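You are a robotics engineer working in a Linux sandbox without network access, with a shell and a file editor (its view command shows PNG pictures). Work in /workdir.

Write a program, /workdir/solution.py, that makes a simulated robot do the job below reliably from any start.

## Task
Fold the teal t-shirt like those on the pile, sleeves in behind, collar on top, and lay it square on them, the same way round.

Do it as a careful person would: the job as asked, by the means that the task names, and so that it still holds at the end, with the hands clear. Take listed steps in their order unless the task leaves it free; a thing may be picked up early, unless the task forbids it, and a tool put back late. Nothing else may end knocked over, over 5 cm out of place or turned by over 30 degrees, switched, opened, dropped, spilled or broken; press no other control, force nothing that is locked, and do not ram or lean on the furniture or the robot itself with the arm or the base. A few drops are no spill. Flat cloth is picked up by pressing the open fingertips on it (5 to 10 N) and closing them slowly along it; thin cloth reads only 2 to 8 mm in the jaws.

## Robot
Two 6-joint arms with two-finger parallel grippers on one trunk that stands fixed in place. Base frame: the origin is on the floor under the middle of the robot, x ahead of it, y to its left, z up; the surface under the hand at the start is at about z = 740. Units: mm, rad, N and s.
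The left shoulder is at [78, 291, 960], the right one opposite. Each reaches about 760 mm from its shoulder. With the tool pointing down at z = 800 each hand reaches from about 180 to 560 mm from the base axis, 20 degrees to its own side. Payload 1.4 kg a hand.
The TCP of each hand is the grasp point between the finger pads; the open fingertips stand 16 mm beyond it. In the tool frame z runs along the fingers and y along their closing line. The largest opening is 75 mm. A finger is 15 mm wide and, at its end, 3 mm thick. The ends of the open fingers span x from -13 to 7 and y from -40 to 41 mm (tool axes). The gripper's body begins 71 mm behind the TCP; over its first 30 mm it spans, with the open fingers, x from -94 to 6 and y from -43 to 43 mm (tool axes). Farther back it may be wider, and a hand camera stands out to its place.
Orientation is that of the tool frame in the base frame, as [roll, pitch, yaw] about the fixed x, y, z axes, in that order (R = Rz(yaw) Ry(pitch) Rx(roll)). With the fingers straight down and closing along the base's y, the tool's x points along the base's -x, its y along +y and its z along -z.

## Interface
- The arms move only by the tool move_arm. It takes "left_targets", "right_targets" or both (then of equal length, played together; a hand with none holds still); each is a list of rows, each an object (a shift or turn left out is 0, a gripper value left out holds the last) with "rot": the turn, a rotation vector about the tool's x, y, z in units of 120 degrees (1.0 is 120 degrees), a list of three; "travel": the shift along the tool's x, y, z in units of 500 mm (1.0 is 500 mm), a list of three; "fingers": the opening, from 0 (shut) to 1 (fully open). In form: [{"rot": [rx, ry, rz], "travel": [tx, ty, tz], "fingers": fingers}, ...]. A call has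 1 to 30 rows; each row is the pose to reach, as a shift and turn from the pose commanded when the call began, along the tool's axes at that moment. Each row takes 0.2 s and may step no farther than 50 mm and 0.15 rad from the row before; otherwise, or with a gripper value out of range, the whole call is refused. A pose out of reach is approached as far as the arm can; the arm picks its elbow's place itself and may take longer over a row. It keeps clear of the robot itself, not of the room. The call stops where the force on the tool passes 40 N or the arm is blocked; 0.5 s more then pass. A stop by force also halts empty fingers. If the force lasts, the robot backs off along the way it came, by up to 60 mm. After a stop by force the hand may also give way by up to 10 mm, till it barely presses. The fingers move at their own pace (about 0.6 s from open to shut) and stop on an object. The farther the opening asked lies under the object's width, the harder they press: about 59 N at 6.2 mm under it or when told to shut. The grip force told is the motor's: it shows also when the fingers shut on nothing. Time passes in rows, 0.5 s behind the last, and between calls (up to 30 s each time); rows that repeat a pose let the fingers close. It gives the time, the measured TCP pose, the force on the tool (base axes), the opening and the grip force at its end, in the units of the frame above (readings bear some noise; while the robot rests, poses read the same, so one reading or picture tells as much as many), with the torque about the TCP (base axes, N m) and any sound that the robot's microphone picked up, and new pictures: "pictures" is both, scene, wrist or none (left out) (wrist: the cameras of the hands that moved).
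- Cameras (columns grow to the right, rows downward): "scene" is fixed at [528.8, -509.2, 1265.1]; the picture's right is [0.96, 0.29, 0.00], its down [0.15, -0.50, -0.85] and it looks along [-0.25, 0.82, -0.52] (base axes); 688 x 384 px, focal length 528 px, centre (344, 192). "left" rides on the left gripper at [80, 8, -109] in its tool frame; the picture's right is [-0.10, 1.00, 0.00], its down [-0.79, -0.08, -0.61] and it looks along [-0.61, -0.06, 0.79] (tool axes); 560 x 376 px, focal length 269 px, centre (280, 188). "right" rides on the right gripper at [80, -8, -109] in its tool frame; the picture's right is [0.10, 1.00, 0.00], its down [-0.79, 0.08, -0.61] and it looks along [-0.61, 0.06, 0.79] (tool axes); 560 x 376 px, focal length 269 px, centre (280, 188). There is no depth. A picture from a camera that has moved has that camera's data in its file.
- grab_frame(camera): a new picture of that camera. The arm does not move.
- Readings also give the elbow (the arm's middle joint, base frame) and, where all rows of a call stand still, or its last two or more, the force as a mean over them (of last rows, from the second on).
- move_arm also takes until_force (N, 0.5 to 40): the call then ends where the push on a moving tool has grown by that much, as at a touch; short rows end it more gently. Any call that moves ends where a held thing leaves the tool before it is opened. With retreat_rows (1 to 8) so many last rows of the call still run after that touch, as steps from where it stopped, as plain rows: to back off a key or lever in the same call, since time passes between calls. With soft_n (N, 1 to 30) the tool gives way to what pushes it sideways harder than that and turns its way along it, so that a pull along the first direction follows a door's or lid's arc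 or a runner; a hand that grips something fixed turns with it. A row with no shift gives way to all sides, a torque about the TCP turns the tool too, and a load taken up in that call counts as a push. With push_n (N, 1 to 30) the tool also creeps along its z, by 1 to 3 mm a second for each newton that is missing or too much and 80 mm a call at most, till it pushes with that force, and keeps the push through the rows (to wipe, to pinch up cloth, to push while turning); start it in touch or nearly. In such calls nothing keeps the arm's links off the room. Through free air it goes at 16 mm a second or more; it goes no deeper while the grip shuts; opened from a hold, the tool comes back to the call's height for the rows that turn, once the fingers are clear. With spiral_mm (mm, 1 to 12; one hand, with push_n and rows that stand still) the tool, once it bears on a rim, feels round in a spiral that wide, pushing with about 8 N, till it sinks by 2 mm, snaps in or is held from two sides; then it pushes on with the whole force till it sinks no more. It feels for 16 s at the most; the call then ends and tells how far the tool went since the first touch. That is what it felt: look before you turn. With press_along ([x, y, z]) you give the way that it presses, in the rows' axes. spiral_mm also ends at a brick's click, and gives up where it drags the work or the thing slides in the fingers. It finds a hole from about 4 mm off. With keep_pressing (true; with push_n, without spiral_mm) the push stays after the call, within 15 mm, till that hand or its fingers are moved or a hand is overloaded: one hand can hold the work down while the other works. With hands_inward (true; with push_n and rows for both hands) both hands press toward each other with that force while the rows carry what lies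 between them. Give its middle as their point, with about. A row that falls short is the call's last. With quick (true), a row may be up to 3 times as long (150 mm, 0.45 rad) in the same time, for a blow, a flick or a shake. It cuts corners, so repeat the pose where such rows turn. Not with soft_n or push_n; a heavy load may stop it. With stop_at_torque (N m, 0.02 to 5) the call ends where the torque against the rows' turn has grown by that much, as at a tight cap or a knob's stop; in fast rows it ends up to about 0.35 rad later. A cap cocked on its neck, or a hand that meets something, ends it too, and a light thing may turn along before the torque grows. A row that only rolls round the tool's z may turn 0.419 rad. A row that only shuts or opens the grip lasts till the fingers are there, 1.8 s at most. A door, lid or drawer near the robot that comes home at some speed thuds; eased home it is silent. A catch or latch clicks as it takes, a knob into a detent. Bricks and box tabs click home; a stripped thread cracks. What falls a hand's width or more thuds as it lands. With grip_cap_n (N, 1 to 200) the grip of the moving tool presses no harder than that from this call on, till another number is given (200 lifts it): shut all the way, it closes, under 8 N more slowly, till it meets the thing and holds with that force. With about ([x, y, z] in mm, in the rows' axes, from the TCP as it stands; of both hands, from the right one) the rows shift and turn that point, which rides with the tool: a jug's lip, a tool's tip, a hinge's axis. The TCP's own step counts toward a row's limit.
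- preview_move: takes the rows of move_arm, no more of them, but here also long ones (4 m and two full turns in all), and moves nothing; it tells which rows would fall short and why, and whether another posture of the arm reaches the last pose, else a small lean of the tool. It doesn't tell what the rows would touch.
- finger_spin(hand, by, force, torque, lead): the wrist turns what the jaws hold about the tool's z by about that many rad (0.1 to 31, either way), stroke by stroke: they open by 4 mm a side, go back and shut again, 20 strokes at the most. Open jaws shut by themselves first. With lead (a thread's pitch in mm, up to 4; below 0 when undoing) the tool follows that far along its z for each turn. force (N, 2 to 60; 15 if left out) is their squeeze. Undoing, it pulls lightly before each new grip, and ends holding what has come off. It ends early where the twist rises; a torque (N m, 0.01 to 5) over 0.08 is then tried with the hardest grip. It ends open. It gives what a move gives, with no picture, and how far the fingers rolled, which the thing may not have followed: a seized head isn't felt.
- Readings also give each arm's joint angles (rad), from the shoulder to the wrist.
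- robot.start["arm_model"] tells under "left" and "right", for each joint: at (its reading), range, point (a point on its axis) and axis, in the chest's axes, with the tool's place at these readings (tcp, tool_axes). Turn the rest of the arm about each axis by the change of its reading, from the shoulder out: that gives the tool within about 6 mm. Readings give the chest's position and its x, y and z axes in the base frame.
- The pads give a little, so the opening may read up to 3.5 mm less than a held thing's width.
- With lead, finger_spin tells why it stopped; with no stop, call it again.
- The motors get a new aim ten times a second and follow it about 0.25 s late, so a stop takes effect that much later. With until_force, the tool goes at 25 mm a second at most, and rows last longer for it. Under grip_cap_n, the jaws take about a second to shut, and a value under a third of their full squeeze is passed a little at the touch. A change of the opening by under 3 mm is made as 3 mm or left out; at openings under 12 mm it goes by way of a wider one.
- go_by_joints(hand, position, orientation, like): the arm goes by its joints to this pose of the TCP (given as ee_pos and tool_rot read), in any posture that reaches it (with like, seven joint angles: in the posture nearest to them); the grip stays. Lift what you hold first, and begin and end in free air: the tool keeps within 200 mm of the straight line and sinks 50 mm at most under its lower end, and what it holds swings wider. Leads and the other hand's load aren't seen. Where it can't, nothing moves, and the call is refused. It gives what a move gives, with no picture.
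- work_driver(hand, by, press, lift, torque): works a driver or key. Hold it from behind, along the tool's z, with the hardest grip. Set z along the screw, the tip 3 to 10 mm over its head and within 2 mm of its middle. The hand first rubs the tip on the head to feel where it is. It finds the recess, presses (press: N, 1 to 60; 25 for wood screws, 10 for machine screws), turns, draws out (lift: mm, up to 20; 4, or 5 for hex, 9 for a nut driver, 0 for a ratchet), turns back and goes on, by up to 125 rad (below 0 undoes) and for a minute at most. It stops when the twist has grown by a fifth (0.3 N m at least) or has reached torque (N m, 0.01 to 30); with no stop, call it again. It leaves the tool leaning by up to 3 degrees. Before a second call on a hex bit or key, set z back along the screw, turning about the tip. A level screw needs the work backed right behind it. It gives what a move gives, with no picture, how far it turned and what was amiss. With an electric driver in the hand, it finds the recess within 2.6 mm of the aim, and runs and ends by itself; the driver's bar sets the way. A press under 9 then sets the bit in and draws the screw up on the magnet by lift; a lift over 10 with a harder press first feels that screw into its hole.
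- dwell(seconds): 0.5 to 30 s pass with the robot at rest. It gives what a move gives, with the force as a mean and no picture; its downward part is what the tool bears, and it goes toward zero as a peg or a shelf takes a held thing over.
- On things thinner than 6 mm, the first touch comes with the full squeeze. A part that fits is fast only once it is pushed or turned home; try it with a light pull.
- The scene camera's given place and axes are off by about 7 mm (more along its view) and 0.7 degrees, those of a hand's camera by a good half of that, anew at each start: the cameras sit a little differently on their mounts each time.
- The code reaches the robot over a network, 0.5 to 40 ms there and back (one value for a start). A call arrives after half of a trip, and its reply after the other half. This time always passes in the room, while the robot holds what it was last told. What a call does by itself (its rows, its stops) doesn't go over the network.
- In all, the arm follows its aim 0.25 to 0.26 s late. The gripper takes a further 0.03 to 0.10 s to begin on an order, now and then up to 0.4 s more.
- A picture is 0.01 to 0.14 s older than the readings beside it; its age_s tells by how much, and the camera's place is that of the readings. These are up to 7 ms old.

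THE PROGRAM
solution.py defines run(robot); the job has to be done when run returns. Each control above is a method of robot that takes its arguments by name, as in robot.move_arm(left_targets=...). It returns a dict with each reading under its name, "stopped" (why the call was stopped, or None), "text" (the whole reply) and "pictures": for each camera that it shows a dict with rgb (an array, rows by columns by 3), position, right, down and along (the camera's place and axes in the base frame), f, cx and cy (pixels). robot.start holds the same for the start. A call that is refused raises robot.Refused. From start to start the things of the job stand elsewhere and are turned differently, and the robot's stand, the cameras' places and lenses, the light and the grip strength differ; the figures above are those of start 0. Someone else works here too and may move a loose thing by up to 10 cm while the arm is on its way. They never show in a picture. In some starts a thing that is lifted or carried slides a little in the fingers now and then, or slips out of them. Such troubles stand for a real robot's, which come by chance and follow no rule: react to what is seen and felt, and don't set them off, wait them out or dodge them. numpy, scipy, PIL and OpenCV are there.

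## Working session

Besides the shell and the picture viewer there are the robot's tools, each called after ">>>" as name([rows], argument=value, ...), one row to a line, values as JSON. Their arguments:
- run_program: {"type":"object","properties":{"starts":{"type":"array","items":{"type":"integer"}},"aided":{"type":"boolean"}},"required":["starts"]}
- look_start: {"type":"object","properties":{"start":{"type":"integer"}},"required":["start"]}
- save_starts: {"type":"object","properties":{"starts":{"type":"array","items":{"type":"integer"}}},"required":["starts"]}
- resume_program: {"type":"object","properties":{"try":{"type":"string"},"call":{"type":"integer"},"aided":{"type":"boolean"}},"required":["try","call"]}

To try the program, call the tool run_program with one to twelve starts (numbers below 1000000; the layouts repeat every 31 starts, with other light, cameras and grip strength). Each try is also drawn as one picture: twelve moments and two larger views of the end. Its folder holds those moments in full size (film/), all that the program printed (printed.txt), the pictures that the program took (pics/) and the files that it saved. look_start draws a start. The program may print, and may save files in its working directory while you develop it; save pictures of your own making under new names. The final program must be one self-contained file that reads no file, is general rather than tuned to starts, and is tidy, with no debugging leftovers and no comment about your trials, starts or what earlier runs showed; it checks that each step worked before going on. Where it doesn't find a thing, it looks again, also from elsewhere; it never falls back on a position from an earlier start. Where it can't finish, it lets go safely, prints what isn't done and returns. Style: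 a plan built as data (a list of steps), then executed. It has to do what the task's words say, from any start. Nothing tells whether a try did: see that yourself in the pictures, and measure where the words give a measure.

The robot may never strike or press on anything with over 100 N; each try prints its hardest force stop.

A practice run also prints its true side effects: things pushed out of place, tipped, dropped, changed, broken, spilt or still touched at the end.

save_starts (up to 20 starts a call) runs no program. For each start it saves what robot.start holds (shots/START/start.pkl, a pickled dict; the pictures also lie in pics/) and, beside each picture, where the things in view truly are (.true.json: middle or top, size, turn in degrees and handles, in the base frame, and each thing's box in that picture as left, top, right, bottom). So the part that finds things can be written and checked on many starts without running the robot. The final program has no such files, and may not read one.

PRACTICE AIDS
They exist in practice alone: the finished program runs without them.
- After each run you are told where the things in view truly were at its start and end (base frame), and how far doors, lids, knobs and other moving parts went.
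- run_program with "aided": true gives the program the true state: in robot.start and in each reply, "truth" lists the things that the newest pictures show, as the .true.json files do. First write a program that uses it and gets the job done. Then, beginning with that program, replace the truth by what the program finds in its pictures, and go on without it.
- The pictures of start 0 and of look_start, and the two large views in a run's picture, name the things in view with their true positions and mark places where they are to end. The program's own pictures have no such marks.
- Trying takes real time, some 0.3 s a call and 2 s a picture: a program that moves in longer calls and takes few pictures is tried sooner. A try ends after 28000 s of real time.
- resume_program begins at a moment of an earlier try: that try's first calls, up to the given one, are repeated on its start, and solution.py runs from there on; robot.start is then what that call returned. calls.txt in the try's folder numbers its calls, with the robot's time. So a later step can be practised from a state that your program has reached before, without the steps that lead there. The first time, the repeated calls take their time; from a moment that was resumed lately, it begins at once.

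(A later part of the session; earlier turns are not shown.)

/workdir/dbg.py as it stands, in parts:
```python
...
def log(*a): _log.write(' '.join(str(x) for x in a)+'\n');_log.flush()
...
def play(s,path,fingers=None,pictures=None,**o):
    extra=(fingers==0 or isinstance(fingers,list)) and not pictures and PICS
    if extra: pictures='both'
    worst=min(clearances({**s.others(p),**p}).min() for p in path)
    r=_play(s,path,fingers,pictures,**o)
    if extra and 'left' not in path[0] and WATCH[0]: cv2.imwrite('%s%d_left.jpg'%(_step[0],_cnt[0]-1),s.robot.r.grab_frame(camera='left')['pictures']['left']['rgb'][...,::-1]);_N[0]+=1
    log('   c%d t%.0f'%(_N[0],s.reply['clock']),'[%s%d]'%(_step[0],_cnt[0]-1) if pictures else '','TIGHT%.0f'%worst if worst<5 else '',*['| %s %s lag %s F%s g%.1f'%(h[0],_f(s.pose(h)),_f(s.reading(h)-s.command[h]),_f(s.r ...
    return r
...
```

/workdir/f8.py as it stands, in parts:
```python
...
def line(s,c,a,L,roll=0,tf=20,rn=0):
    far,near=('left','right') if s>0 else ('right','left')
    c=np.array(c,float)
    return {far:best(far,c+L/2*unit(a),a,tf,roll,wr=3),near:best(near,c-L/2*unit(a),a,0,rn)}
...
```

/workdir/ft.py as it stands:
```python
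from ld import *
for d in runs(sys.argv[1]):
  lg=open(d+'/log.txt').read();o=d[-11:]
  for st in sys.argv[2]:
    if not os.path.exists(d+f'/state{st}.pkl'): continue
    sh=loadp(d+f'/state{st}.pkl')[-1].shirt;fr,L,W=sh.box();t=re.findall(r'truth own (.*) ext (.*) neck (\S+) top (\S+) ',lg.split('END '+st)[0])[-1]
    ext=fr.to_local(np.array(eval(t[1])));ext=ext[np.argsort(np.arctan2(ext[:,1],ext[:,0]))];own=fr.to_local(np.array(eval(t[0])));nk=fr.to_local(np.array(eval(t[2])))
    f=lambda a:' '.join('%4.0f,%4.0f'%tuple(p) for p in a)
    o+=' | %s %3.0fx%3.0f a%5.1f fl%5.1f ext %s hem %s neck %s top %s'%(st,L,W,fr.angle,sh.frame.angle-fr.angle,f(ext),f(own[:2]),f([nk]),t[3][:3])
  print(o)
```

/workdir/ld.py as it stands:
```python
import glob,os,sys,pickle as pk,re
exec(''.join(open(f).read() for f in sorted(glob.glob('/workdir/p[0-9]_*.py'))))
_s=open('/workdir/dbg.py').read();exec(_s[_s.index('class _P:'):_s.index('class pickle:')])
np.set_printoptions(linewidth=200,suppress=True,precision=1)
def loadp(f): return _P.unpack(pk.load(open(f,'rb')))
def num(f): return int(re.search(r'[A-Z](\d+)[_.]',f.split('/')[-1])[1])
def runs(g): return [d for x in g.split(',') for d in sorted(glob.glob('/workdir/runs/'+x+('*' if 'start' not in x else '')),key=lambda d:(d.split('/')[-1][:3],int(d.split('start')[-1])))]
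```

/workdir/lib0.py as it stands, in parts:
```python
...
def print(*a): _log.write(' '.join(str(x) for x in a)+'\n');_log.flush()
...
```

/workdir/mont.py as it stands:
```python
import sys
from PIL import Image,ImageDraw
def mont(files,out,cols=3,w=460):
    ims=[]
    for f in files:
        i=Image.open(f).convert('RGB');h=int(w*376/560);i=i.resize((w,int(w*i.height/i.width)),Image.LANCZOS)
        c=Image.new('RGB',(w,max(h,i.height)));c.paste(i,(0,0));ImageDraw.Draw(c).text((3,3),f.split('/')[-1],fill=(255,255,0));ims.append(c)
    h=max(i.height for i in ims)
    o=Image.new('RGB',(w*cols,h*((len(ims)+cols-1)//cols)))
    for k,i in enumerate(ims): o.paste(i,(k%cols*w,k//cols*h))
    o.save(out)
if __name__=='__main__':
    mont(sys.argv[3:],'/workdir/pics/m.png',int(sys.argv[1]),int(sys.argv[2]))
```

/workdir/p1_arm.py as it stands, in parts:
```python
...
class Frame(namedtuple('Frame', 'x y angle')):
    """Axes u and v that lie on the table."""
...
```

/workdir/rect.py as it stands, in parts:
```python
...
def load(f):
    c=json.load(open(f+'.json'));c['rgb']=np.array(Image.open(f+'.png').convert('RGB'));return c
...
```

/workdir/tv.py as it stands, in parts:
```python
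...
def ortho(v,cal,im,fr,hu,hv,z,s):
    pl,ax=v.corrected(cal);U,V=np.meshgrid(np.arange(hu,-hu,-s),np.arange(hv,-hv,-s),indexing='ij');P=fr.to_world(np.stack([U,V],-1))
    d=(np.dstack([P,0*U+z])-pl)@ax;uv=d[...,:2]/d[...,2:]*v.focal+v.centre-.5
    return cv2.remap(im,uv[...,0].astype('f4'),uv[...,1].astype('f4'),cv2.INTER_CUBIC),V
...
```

View /workdir/pics/m.png

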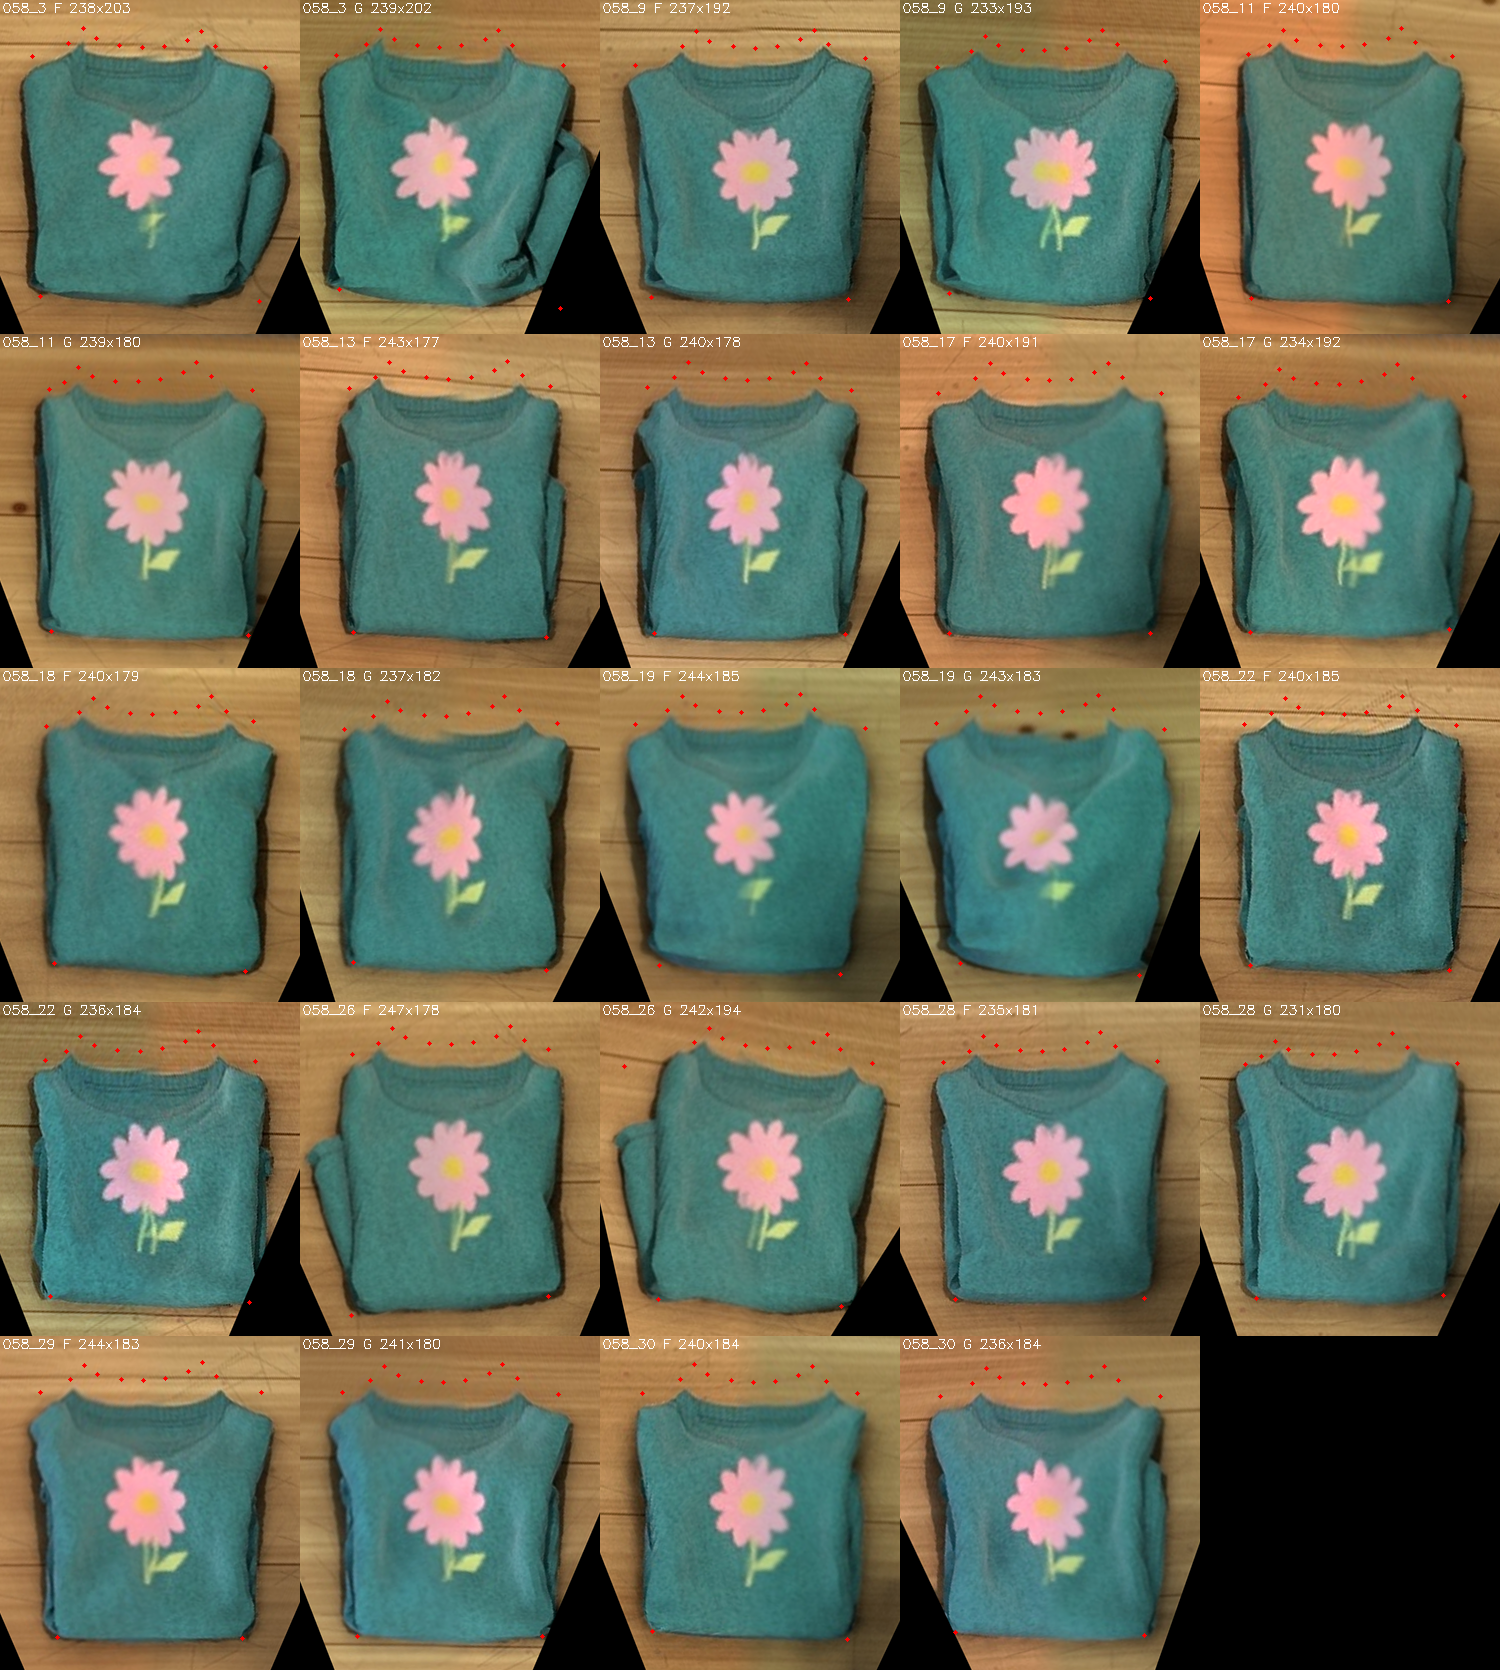

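```bash
cd /workdir; python3 ft.py '058*' E | cut -c1-150; for s in 3 19 26 22; do echo == $s; sed -n '/STEP D/,/END F/p' runs/058_start$s/log.txt | grep -E 'STEP| g[0-9]\.|locate|NOTE' | cut -c1-170; done; python3 tv.py '058*' E 1.7
```

```text
/058_start3 | E 440x175 a  2.6 fl  1.0 ext -220, -88  192, -91  190,  92 -224,  87 hem -214,  30 -219, -27 neck  205,   4 top 776
/058_start9 | E 436x173 a -0.9 fl  0.5 ext -214, -94  198,-100  198,  80 -219,  80 hem -220,  19 -216, -41 neck  205, -10 top 764
058_start11 | E 435x171 a  2.1 fl  0.5 ext -218, -86  199, -87  203,  83 -216,  84 hem -218,  13 -222, -27 neck  206,   2 top 762
058_start13 | E 436x161 a  3.4 fl  0.9 ext -211, -85  203, -85  221,  55 -216,  83 hem -221,  23 -212, -13 neck  208,   3 top 767
058_start17 | E 440x173 a -0.6 fl  0.7 ext -212, -84  198, -87  195,  91 -221,  83 hem -223,  21 -215, -22 neck  203,   2 top 767
058_start18 | E 434x171 a  1.9 fl  0.0 ext -217, -83  194, -95  203,  83 -216,  81 hem -217,  10 -220, -25 neck  206,   1 top 762
058_start19 | E 437x167 a -2.7 fl  2.6 ext -214, -82  190, -86  190,  90 -223,  88 hem -227,  20 -207, -12 neck  198,   0 top 775
058_start22 | E 435x171 a  2.2 fl  0.7 ext -216, -89  192, -87  201,  85 -220,  83 hem -220,  26 -217, -20 neck  204,   5 top 764
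058_start26 | E 437x167 a  2.2 fl  0.2 ext -219, -85  195, -90  192,  87 -217,  87 hem -223,  29 -221, -18 neck  204,   0 top 766
058_start28 | E 438x166 a -1.4 fl  0.3 ext -216, -88  199, -80  199,  84 -218,  81 hem -219,  12 -221, -26 neck  204,  -5 top 768
058_start29 | E 432x167 a  1.3 fl  0.9 ext -217, -81  194, -87  194,  87 -220,  82 hem -219,  13 -217, -13 neck  204,  10 top 763
058_start30 | E 439x170 a -0.2 fl  1.2 ext -209, -83  202, -91  198,  88 -218,  86 hem -219,  20 -216, -31 neck  207,   0 top 765
== 3
STEP D fold the first side and sleeve behind
  locate 2 [218.1  19.9   9.9   0.   90.   90.   -0.   90.   90. ] m0.96
   c18 t41 [D1]  | r 631,14,748,17,40,1 lag 12,6,35,0,4,1 F-1,-1,7 g3.7 | l 263,-60,743,25,-21,-1 lag 4,-7,27,1,-2,-1 F-0,2,10 g4.4
   c19 t45 [D2]  | r 592,156,918,14,59,12 lag -3,1,-3,0,-1,-0 F-1,-1,0 g3.7 | l 236,92,925,11,8,-5 lag 6,-4,1,0,1,-1 F3,-3,0 g4.2
   c20 t50 [D3]  | r 622,-84,752,1,38,26 lag 1,12,13,2,1,1 F0,1,2 g3.7 | l 254,-93,752,0,-11,11 lag 3,2,9,0,-0,-0 F1,-0,1 g4.2
  locate 3 [222.  -25.3   2.2   3.4  90.   90.    9.1  77.7  79.5] m0.96
STEP E fold the second side and sleeve behind
   c29 t69 [E1]  | l 622,72,744,1,32,-0 lag 12,-5,28,-0,3,-1 F-4,2,7 g3.7 | r 251,64,744,0,-12,1 lag 2,4,24,-1,-1,1 F1,-1,10 g2.0
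   c30 t73 [E2]  | l 615,-72,914,-3,51,-10 lag -4,1,-9,-0,-1,1 F-2,1,-2 g3.7 | r 252,-87,927,2,1,3 lag 1,4,-1,-0,0,-0 F2,3,1 g2.0
   c31 t77 [E3]  | l 614,90,749,2,28,-25 lag 2,-2,7,0,0,-0 F-2,0,2 g3.7 | r 247,77,750,2,-8,-12 lag 2,2,4,-0,0,1 F-4,-10,2 g2.0
  locate 3 [227.1  -6.3   3.5   8.6  88.1  84.3   4.2  83.5  94.2] m0.90 box [453.    6.3   2.6 439.6 175.1]
STEP F fold the lower half behind
   c40 t96 [F1]  | l 437,64,745,-88,38,1 lag 12,-12,25,-0,4,2 F-2,2,10 g4.6 | r 447,-54,748,92,38,-1 lag 13,12,29,0,4,-2 F-4,-3,10 g5.3
   c41 t99 [F2]  | l 560,86,899,-87,36,2 lag 0,1,4,0,-0,0 F-7,1,-1 g4.4 | r 565,-61,896,91,40,-6 lag -4,2,1,0,-0,0 F-1,0,-1 g3.2
   c42 t101 [F3]  | l 362,74,874,-88,34,14 lag 1,-2,-3,-0,-0,-0 F5,-1,0 g4.4 | r 368,-74,874,93,34,-13 lag -2,-2,-2,0,-0,1 F4,2,0 g3.2
   c43 t103 [F4]  | l 289,71,753,-86,32,25 lag 4,-2,3,0,1,1 F-0,1,1 g4.4 | r 303,-69,757,92,36,-31 lag 8,7,9,-1,2,-1 F1,-0,4 g3.1
  locate 3 [ 67.9   3.8  -0.3 208.2  86.1  98.  207.3 110.4 111.8] m0.86 box [394.7  -7.6   0.9 238.3 203.1]
== 19
STEP D fold the first side and sleeve behind
  locate 2 [234.4 -36.9  -1.   -0.1  90.   90.   -0.   90.   90. ] m0.97
   c18 t44 [D1]  | l 639,31,744,-5,34,-1 lag 12,-5,29,0,3,-1 F-6,5,6 g3.4 | r 266,46,745,-6,-16,1 lag -1,1,28,-1,-2,1 F3,-2,10 g3.7
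   c19 t48 [D2]  | l 625,-114,906,-7,58,-11 lag -4,1,-13,0,-2,1 F10,-9,0 g3.4 | r 264,-105,927,-2,5,7 lag 3,-1,-2,-0,0,-0 F3,2,1 g3.7
   c20 t52 [D3]  | l 621,87,747,-1,35,-26 lag 0,-9,6,-1,1,-1 F2,-2,1 g3.4 | r 257,97,753,0,-6,-11 lag 2,-1,9,-0,-0,0 F-3,-6,2 g3.7
  locate 3 [226.4  35.6  -3.2   3.2  77.7  72.4   5.3  90.   90. ] m0.94
STEP E fold the second side and sleeve behind
   c29 t71 [E1]  | r 626,-68,746,-2,34,1 lag 15,5,29,0,4,1 F-0,0,6 g2.8 | l 247,-49,740,-2,-16,-1 lag -2,-4,23,0,-1,-1 F-1,3,9 g3.1
   c30 t74 [E2]  | r 616,73,918,1,55,9 lag -3,-1,-11,0,-1,-1 F1,-0,-1 g2.8 | l 257,102,921,-3,-4,-1 lag 2,-3,-3,0,-0,-0 F2,-2,1 g2.8
   c31 t78 [E3]  | r 616,-80,750,-2,28,26 lag 2,8,8,1,1,1 F1,2,1 g2.8 | l 250,-59,747,-3,-7,13 lag 5,1,4,0,1,-0 F-2,5,2 g2.8
  locate 3 [223.5   6.1  -0.1   6.5  92.5  77.8  12.9  68.7  94.3] m0.91 box [451.3   7.5  -2.7 436.8 166.7]
STEP F fold the lower half behind
   c40 t93 [F1]  | l 440,67,744,-93,37,1 lag 8,-10,25,0,3,1 F-4,2,9 g4.3 | r 439,-46,748,88,38,-2 lag 15,13,31,-0,4,-3 F-4,-3,10 g3.1
   c41 t96 [F2]  | l 566,70,896,-91,38,4 lag -0,-3,2,0,0,0 F-7,1,-2 g4.3 | r 559,-66,899,87,38,-4 lag 1,3,6,0,0,-1 F-1,1,-0 g3.1
   c42 t98 [F3]  | l 367,82,875,-93,35,14 lag -0,-1,-1,-0,1,-1 F5,-2,-0 g4.3 | r 361,-58,876,88,35,-14 lag 1,2,1,1,1,1 F4,2,0 g3.1
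   c43 t101 [F4]  | l 295,82,756,-91,34,24 lag 3,-4,7,0,1,1 F-2,0,3 g4.0 | r 288,-52,754,87,34,-26 lag 3,4,7,-0,1,-1 F-2,-2,4 g3.1
  locate 3 [ 68.1  11.2   2.6 207.   76.7  95.5 197.6  87.  111.4] m0.90 box [392.2  19.4   2.  243.7 185.3]
== 26
STEP D fold the first side and sleeve behind
  locate 2 [220.5  24.4   7.3  -0.1  90.   90.   -0.1  90.   90. ] m0.95
   c18 t42 [D1]  | r 633,-2,748,11,39,1 lag 14,5,32,-0,3,1 F1,2,6 g3.3 | l 260,-57,743,17,-18,-1 lag 1,-7,27,1,-2,-1 F-0,3,10 g4.6
   c19 t45 [D2]  | r 602,141,917,13,58,11 lag -2,-1,-6,0,-1,-0 F-1,-0,-0 g3.3 | l 241,96,924,10,3,-7 lag 3,-3,-0,0,-0,-0 F2,-2,1 g4.4
   c20 t50 [D3]  | r 624,-86,753,1,37,26 lag 3,9,11,1,1,1 F-0,2,2 g3.3 | l 256,-93,752,1,-8,13 lag 2,1,9,0,0,-0 F-3,5,3 g4.4
  locate 3 [222.3 -27.2   2.3   2.1  90.   90.    6.2  76.   73.7] m0.95
STEP E fold the second side and sleeve behind
   c29 t69 [E1]  | l 621,72,745,2,30,-1 lag 13,-5,31,-0,3,-1 F1,-2,8 g3.3 | r 249,61,744,1,-14,1 lag 3,5,27,-1,-0,2 F1,-1,10 g3.7
   c30 t72 [E2]  | l 613,-71,912,-1,50,-10 lag -4,1,-9,-0,-1,1 F4,-4,1 g3.3 | r 251,-90,923,2,-3,1 lag 3,5,-2,-0,0,0 F2,3,0 g3.7
   c31 t76 [E3]  | l 613,82,750,2,28,-26 lag 1,-10,9,-1,0,-1 F2,-2,3 g3.1 | r 245,68,751,2,-8,-13 lag 3,-3,8,-0,1,-0 F-1,-6,1 g4.0
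  locate 3 [218.2 -11.5   2.3   8.7  88.8  83.1   9.6  82.8  79.5] m0.93 box [445.5   0.2   2.2 436.8 167.1]
STEP F fold the lower half behind
   c40 t94 [F1]  | l 434,54,748,-88,38,1 lag 13,-13,28,-0,4,2 F-4,3,10 g6.6 | r 437,-57,747,92,38,-1 lag 12,11,30,-0,3,-2 F-4,-3,12 g3.7
   c41 t97 [F2]  | l 555,74,898,-87,36,1 lag -1,-2,2,0,-0,0 F-10,2,-2 g6.4 | r 558,-65,896,91,37,-4 lag -1,1,3,-0,-0,-0 F-8,-1,-3 g3.5
   c42 t99 [F3]  | l 356,66,877,-88,35,14 lag 0,-2,-1,-1,0,-0 F4,-3,0 g6.4 | r 359,-73,873,92,35,-13 lag -1,1,-2,0,0,1 F4,2,-1 g3.5
   c43 t101 [F4]  | l 290,58,759,-85,33,23 lag 9,-8,9,0,2,2 F0,1,3 g6.2 | r 289,-73,754,91,34,-21 lag 4,3,6,-0,1,-2 F-2,-1,4 g3.5
  locate 3 [ 72.9  -4.4   0.2 192.3  94.8  89.5 206.2  83.6  87.1] m0.78 box [395.5   0.1  -0.8 246.8 177.5]
== 22
STEP D fold the first side and sleeve behind
  locate 2 [234.7  71.3  -2.4  -0.1  90.   90.   -0.1  90.   90. ] m0.96
   c18 t41 [D1]  | r 639,-21,747,-1,43,1 lag 16,6,33,0,4,1 F-2,0,6 g4.2 | l 264,-14,746,-2,-9,-1 lag 4,-4,30,0,-0,-1 F-0,3,13 g3.4
   c19 t44 [D2]  | r 626,120,928,4,66,12 lag -2,1,0,0,-1,-0 F-4,-4,0 g4.1 | l 267,139,923,-2,1,-3 lag 4,-2,-3,0,0,0 F1,-2,1 g3.4
   c20 t49 [D3]  | r 622,-88,751,1,38,26 lag 1,8,11,1,1,1 F-3,1,2 g4.1 | l 254,-93,751,-0,-8,10 lag 2,1,8,-0,-0,-0 F3,-1,2 g3.2
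  locate 3 [222.  -30.3   2.4   5.1  90.   90.    2.4  78.   81.6] m0.96
STEP E fold the second side and sleeve behind
   c29 t69 [E1]  | l 622,69,746,1,33,-1 lag 14,-6,32,0,3,-1 F-3,0,7 g3.2 | r 250,59,742,1,-13,1 lag 4,5,26,-0,-0,1 F-1,-3,9 g4.8
   c30 t72 [E2]  | l 613,-73,916,-3,53,-11 lag -2,0,-11,-0,-1,1 F8,-6,0 g3.1 | r 252,-93,925,1,0,3 lag 1,2,-2,-0,0,0 F3,2,-0 g3.1
   c31 t76 [E3]  | l 612,82,751,2,28,-25 lag 1,-8,11,-0,1,-1 F-3,-0,2 g3.1 | r 247,67,750,3,-8,-12 lag 4,-2,7,0,0,0 F-3,-5,1 g3.1
  locate 3 [216.3 -14.1   2.8  10.4  86.4  83.   10.9  82.5  89.3] m0.95 box [444.4  -3.4   2.2 435.3 170.6]
STEP F fold the lower half behind
   c40 t95 [F1]  | l 432,52,749,-88,38,2 lag 15,-14,29,0,4,3 F-1,2,10 g5.6 | r 436,-63,746,92,38,-2 lag 12,11,28,0,3,-2 F-3,-1,10 g3.6
   c41 t98 [F2]  | l 552,73,899,-87,37,3 lag 0,-1,4,0,-0,1 F-5,1,-0 g5.5 | r 557,-73,898,90,39,-6 lag -2,-1,3,-0,-1,-0 F4,1,2 g3.5
   c42 t100 [F3]  | l 354,65,875,-88,35,14 lag 1,-2,-2,-0,0,-1 F4,-1,-0 g5.3 | r 359,-79,872,92,34,-14 lag -1,-0,-3,0,-0,1 F3,1,-0 g3.5
   c43 t102 [F4]  | l 285,58,756,-86,34,27 lag 7,-5,7,0,2,1 F1,1,2 g5.2 | r 289,-78,752,91,35,-29 lag 3,4,5,-0,1,-1 F0,-2,2 g3.4
  locate 3 [ 69.  -19.3   2.6 210.   88.5  90.1 202.4  90.4 100.7] m0.91 box [395.   -7.8   1.5 239.8 184.8]
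```

View /workdir/pics/m.png

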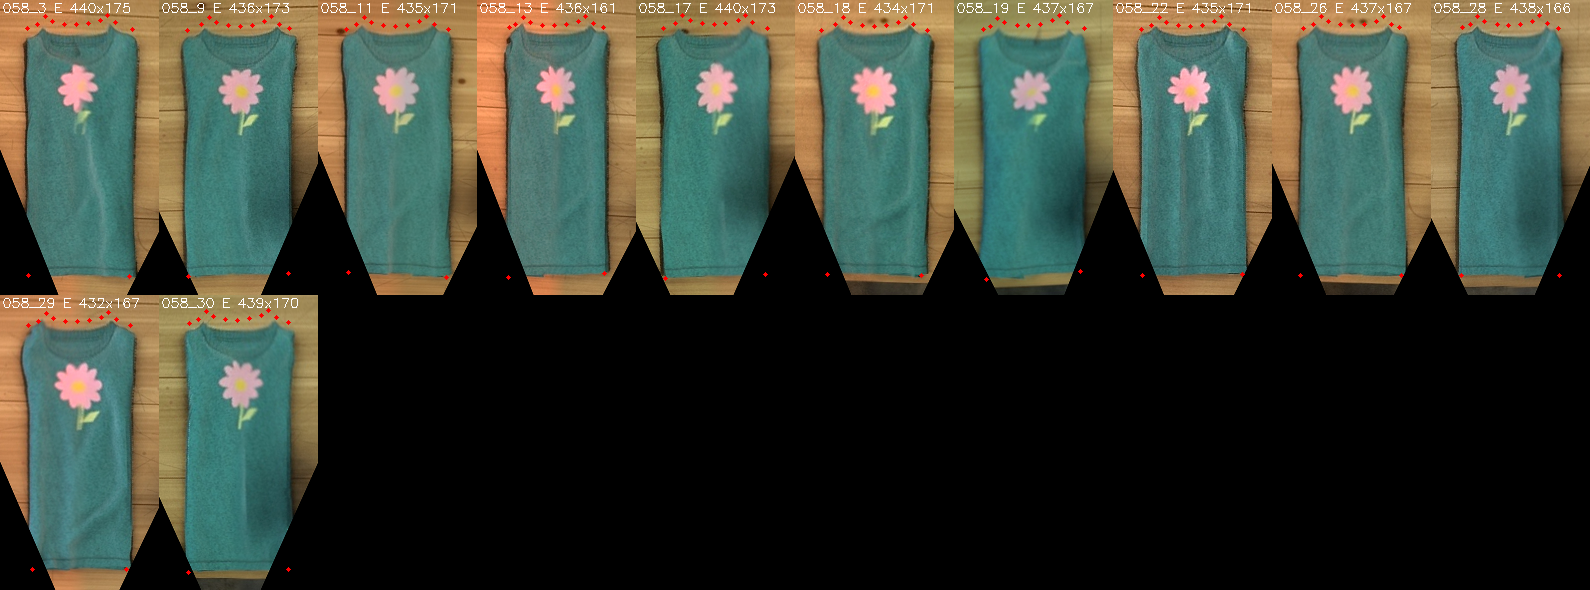

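```bash
cd /workdir; cat > y3.py <<'E'
import glob,re,numpy as np,sys
R={}
for d in sorted(glob.glob('runs/0[45][0-9]_start*')+glob.glob('runs/0[6-9]*_start*')):
    try: lg=open(d+'/log.txt').read()
    except: continue
    r,s=d[5:8],int(d.split('start')[1]);o=[]
    if r<sys.argv[1]: continue
    for st in 'DEF':
        if 'END '+st not in lg: break
        t=re.findall(r'top (\d+)\S* \| piles',lg.split('END '+st)[0])
        if t: o.append(int(t[-1])-740)
    if len(o)==3: R.setdefault(s,{})[r]=o
rs=sorted({r for s in R for r in R[s]});print('  ',*['%-9s'%r for r in rs])
for s in sorted(R): print('%2d'%s,*['%-9s'%(' '.join(map(str,R[s][r])) if r in R[s] else '') for r in rs])
E
python3 y3.py 047; cd runs;  python3 ../mont.py 4 450 058_start3/D2_scene.jpg 058_start3/D3_scene.jpg 058_start3/E2_scene.jpg 058_start3/E3_scene.jpg 058_start19/D2_scene.jpg 058_start19/D3_scene.jpg 058_start19/E2_scene.jpg 058_start19/E3_scene.jpg 058_start22/D2_scene.jpg 058_start22/D3_scene.jpg 058_start22/E2_scene.jpg 058_start22/E3_scene.jpg
```

```text
   047       048       049       050       051       052       053       055       058      
 0 18 25 38            21 29 37                                                             
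 1                               19 27 35                                                   
 2 20 22 39            19 24 37                                                             
 3                               18 26 36            18 21 36  19 22 36  20 25 34  17 36 45 
 4 20 24 39  19 25 41  22 24 36                                                             
 5                               29 33 43  21 22 38                                         
 6                               21 24 36                                                   
 7                               22 25 37                                                   
 8 19 25 39  20 23 33  19 27 38                                                             
 9 21 25 41  21 24 36  22 25 39            19 24 39  18 24 32  22 24 42  27 26 38  19 24 36 
10                               20 22 36                                                   
11 18 26 37            19 24 37                      18 24 35  20 23 41  23 22 33  17 22 35 
12 27 29 37            24 28 34                                                             
13 21 25 35            23 25 41            18 25 36  22 25 32  23 28 39  20 24 35  23 27 38 
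14                               18 25 34                                                   
15                               20 24 36                                                   
16 20 25 34  20 23 35  19 25 36            19 23 37                                         
17                               25 25 37            21 23 33  22 24 32  21 23 34  21 27 35 
18 26 32 46            22 25 37            19 29 34  18 28 33  17 24 35  22 22 32  19 22 38 
19                               20 27 38  22 25 39  20 23 38  21 27 37  21 27 37  21 35 45 
20                               20 26 40                                                   
21                               26 28 40                                                   
22                                         20 26 39  18 22 37  18 24 40  21 25 32  22 24 34 
23 19 23 40            21 25 37                                                             
24                                         19 24 37                                         
25                                         18 26 38                                         
26 19 24 38            20 34 42            18 28 36  21 26 33  21 24 40  22 24 35  20 26 36 
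27                                         20 24 37                                         
28                                         19 23 33  22 23 34  20 27 34  21 24 37  21 28 36 
29                                                   17 22 35  18 26 38  20 24 34  19 23 37 
30                                                   21 23 36  23 22 38  21 21 38  21 25 37 
```

View /workdir/pics/m.png

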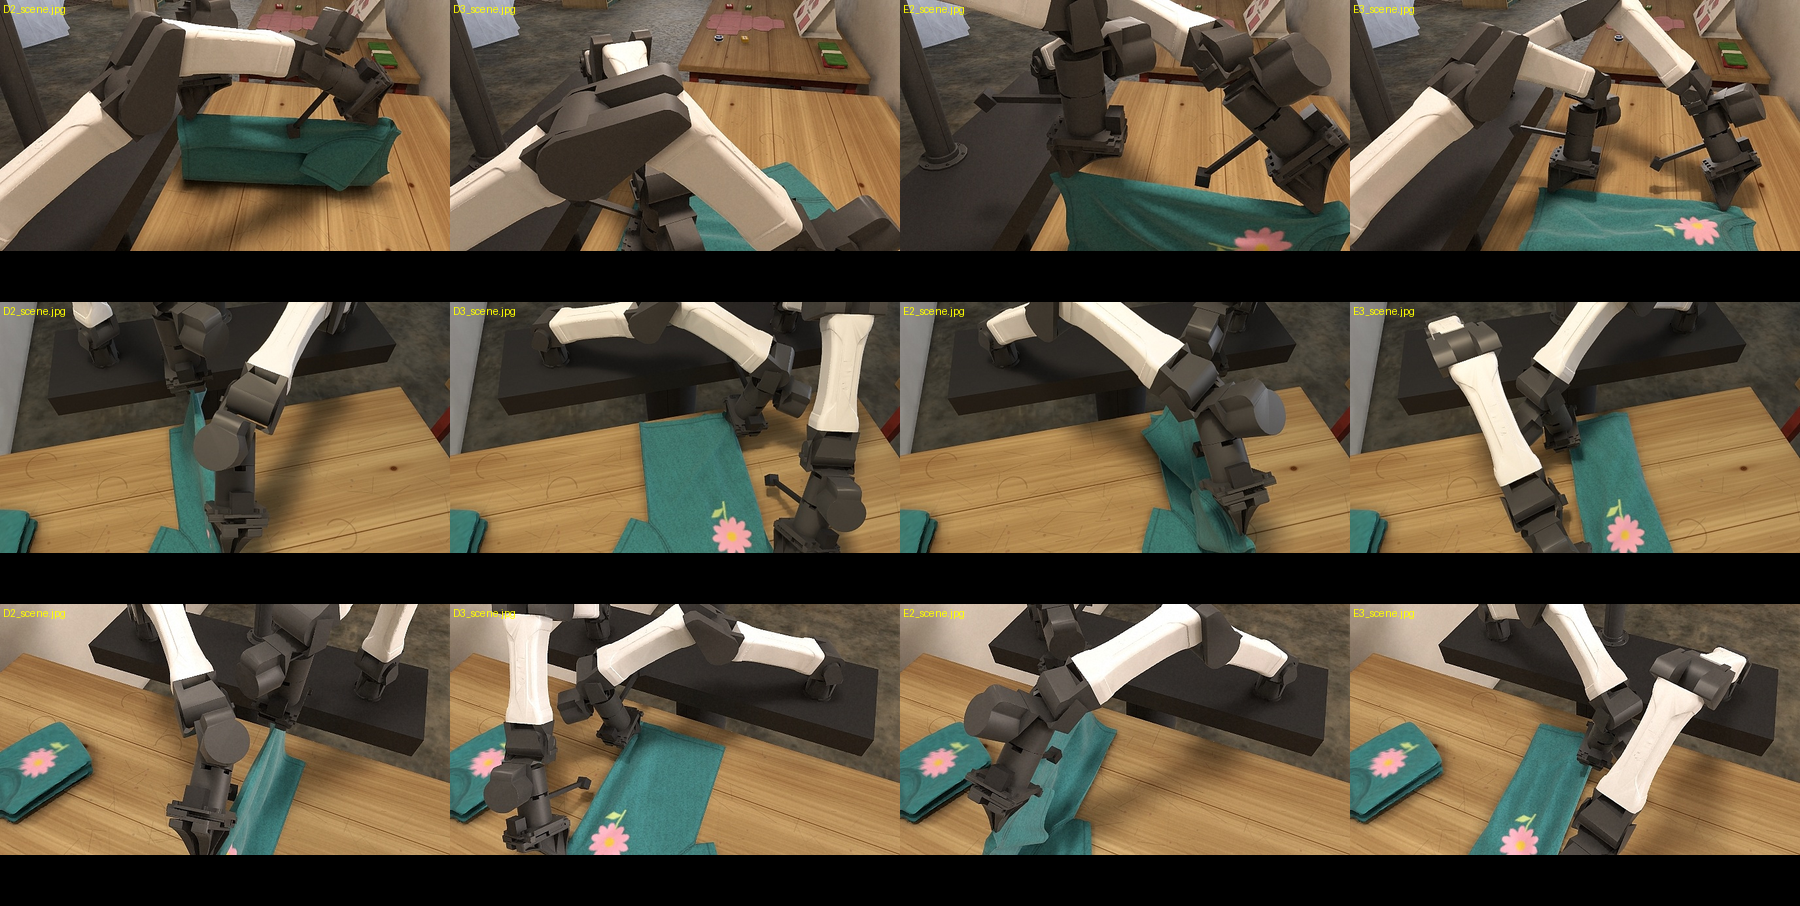

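```bash
cd /workdir; cat w6.py; grep -n PP w3.py | head -3 | cut -c1-900; python3 - <<'E'
import json,glob
for n in range(31):
    S={}
    for f in glob.glob(f'shots/{n}/pics/*.true.json'):
        for t in json.load(open(f))['things']:
            if 'shirt' not in t['name']: S[t['name']]=t
    print(n,[(k,t.get('centre') or t.get('top'),t.get('size'),t.get('yaw')) for k,t in S.items()])
E
```

```text
exec(''.join(open(f).read() for f in ('p1_arm.py','p2_eye.py','p3_move.py','p4_push.py')))
import time,sys
np.set_printoptions(linewidth=200,suppress=True,precision=0)
exec([l for l in open('w3.py') if l.startswith('PP=')][0])
def steer(start,goal,tol,obs,rng):
    o=''
    for k in range(8):
        if miss(start,goal,tol)<1: return start,o+' OK'
        try: s,p=next_stroke(start,goal,tol,obs,32 if obs else 0)
        except Trouble: return start,o+' TROUBLE'
        (h,),q=p[0],list(p[0].values())[0]
        o+=' %s%s%d/%d%s'%({90:'R',-90:'L',180:'F'}[s.face.way],'l' if h=='left' else 'f' if q[4]==35 else '',s.length,s.swing,'t%d'%q[4] if -8<q[4]<35 else '')
        start=Frame(*(np.array(s.box())+rng.normal(0,1,3)*[4,4,1.7]))
    return start,o+' MANY %.1f'%miss(start,goal,tol)
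def one(n):
    rng=np.random.default_rng(n);home=Frame(*PP[n%31]) if n<31 else Frame(*(PP[n%31]+rng.uniform(-1,1,3)*[50,50,5]))
    b=Frame(*(np.array([650,0,5])+rng.normal(0,1,3)*[6,6,2.5]));t=time.time()
    s,o=steer(home,Frame(*b.at(-262)[:2],b.angle),(16,12,6),b,rng);e,o2=steer(s,home,(24,24,12),None,rng)
    return '%2d %-18s%-48s|%-48s %s %.0fs'%(n,np.array(home),o,o2,np.array(e)-home,time.time()-t)
from multiprocessing import Pool
for l in Pool(2).map(one,range(*map(int,sys.argv[1:]))): print(l)
4:PP={7:(388,-578,27),17:(329,-536,-26),19:(480,-586,-12),0:(380,-452,0),1:(409,-442,-11),2:(432,-429,-27),3:(461,-310,21),4:(429,-439,22),5:(452,-422,-18),6:(420,-410,0),8:(394,-436,28),9:(498,-509,34),10:(394,-312,-10),11:(281,-466,-17),12:(447,-378,20),13:(325,-325,10),14:(373,-301,7),15:(451,-367,-16),16:(392,-545,-6),18:(457,-308,-30),20:(429,-432,30),21:(373,-413,-11),23:(379,-361,-23),24:(439,-493,4),25:(419,-483,22),26:(497,-367,-19),27:(419,-449,-4),29:(482,-442,-10),30:(379,-407,-12),22:(498,-373,-26),28:(454,-630,22)}
11:    gaps={n:min(room_between(arc(Frame(*p),L,t),st) for t in np.linspace(0,1,30)) for n,p in PP.items()}
12:    be=[bearing(L.at(0)-Frame(*p).at(0))-(L.angle+p[2])/2-90 for p in PP.values()]
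0 []
1 []
2 []
3 []
4 []
5 []
6 []
7 []
8 []
9 []
10 []
11 []
12 []
13 []
14 []
15 []
16 []
17 []
18 []
19 []
20 []
21 []
22 []
23 []
24 []
25 []
26 []
27 []
28 []
29 []
30 []
```

```bash
cd /workdir; cat > y4.py <<'E'
from ld import *
from tv import ortho
T=[]
for s in (3,13,18,22,26,30):
    d='runs/058_start%d'%s;f=sorted(glob.glob(d+'/fit_G*.pkl'),key=num)[-1];views,g,cal,o,sh=loadp(f)
    v=[v for v in views if v.name=='left'][-1];im=cv2.imread(f.replace('fit_','').replace('.pkl','_left.jpg'))
    im=np.ascontiguousarray(ortho(v,cal,im,Frame(700,-150,0),300,350,740,1.4)[0])
    for x in range(500,1000,100): cv2.line(im,(0,int((1000-x)/1.4)),(600,int((1000-x)/1.4)),(255,255,255),1);cv2.putText(im,str(x),(2,int((1000-x)/1.4)),0,.4,(0,0,255))
    for y in range(-400,200,100): cv2.line(im,(int((200-y)/1.4),0),(int((200-y)/1.4),600),(255,255,255),1);cv2.putText(im,str(y),(int((200-y)/1.4),12),0,.4,(0,0,255))
    T.append(im)
cv2.imwrite('pics/m.png',np.vstack([np.hstack(T[:3]),np.hstack(T[3:])]))
E
python3 y4.py
```

```text
(no output)
```

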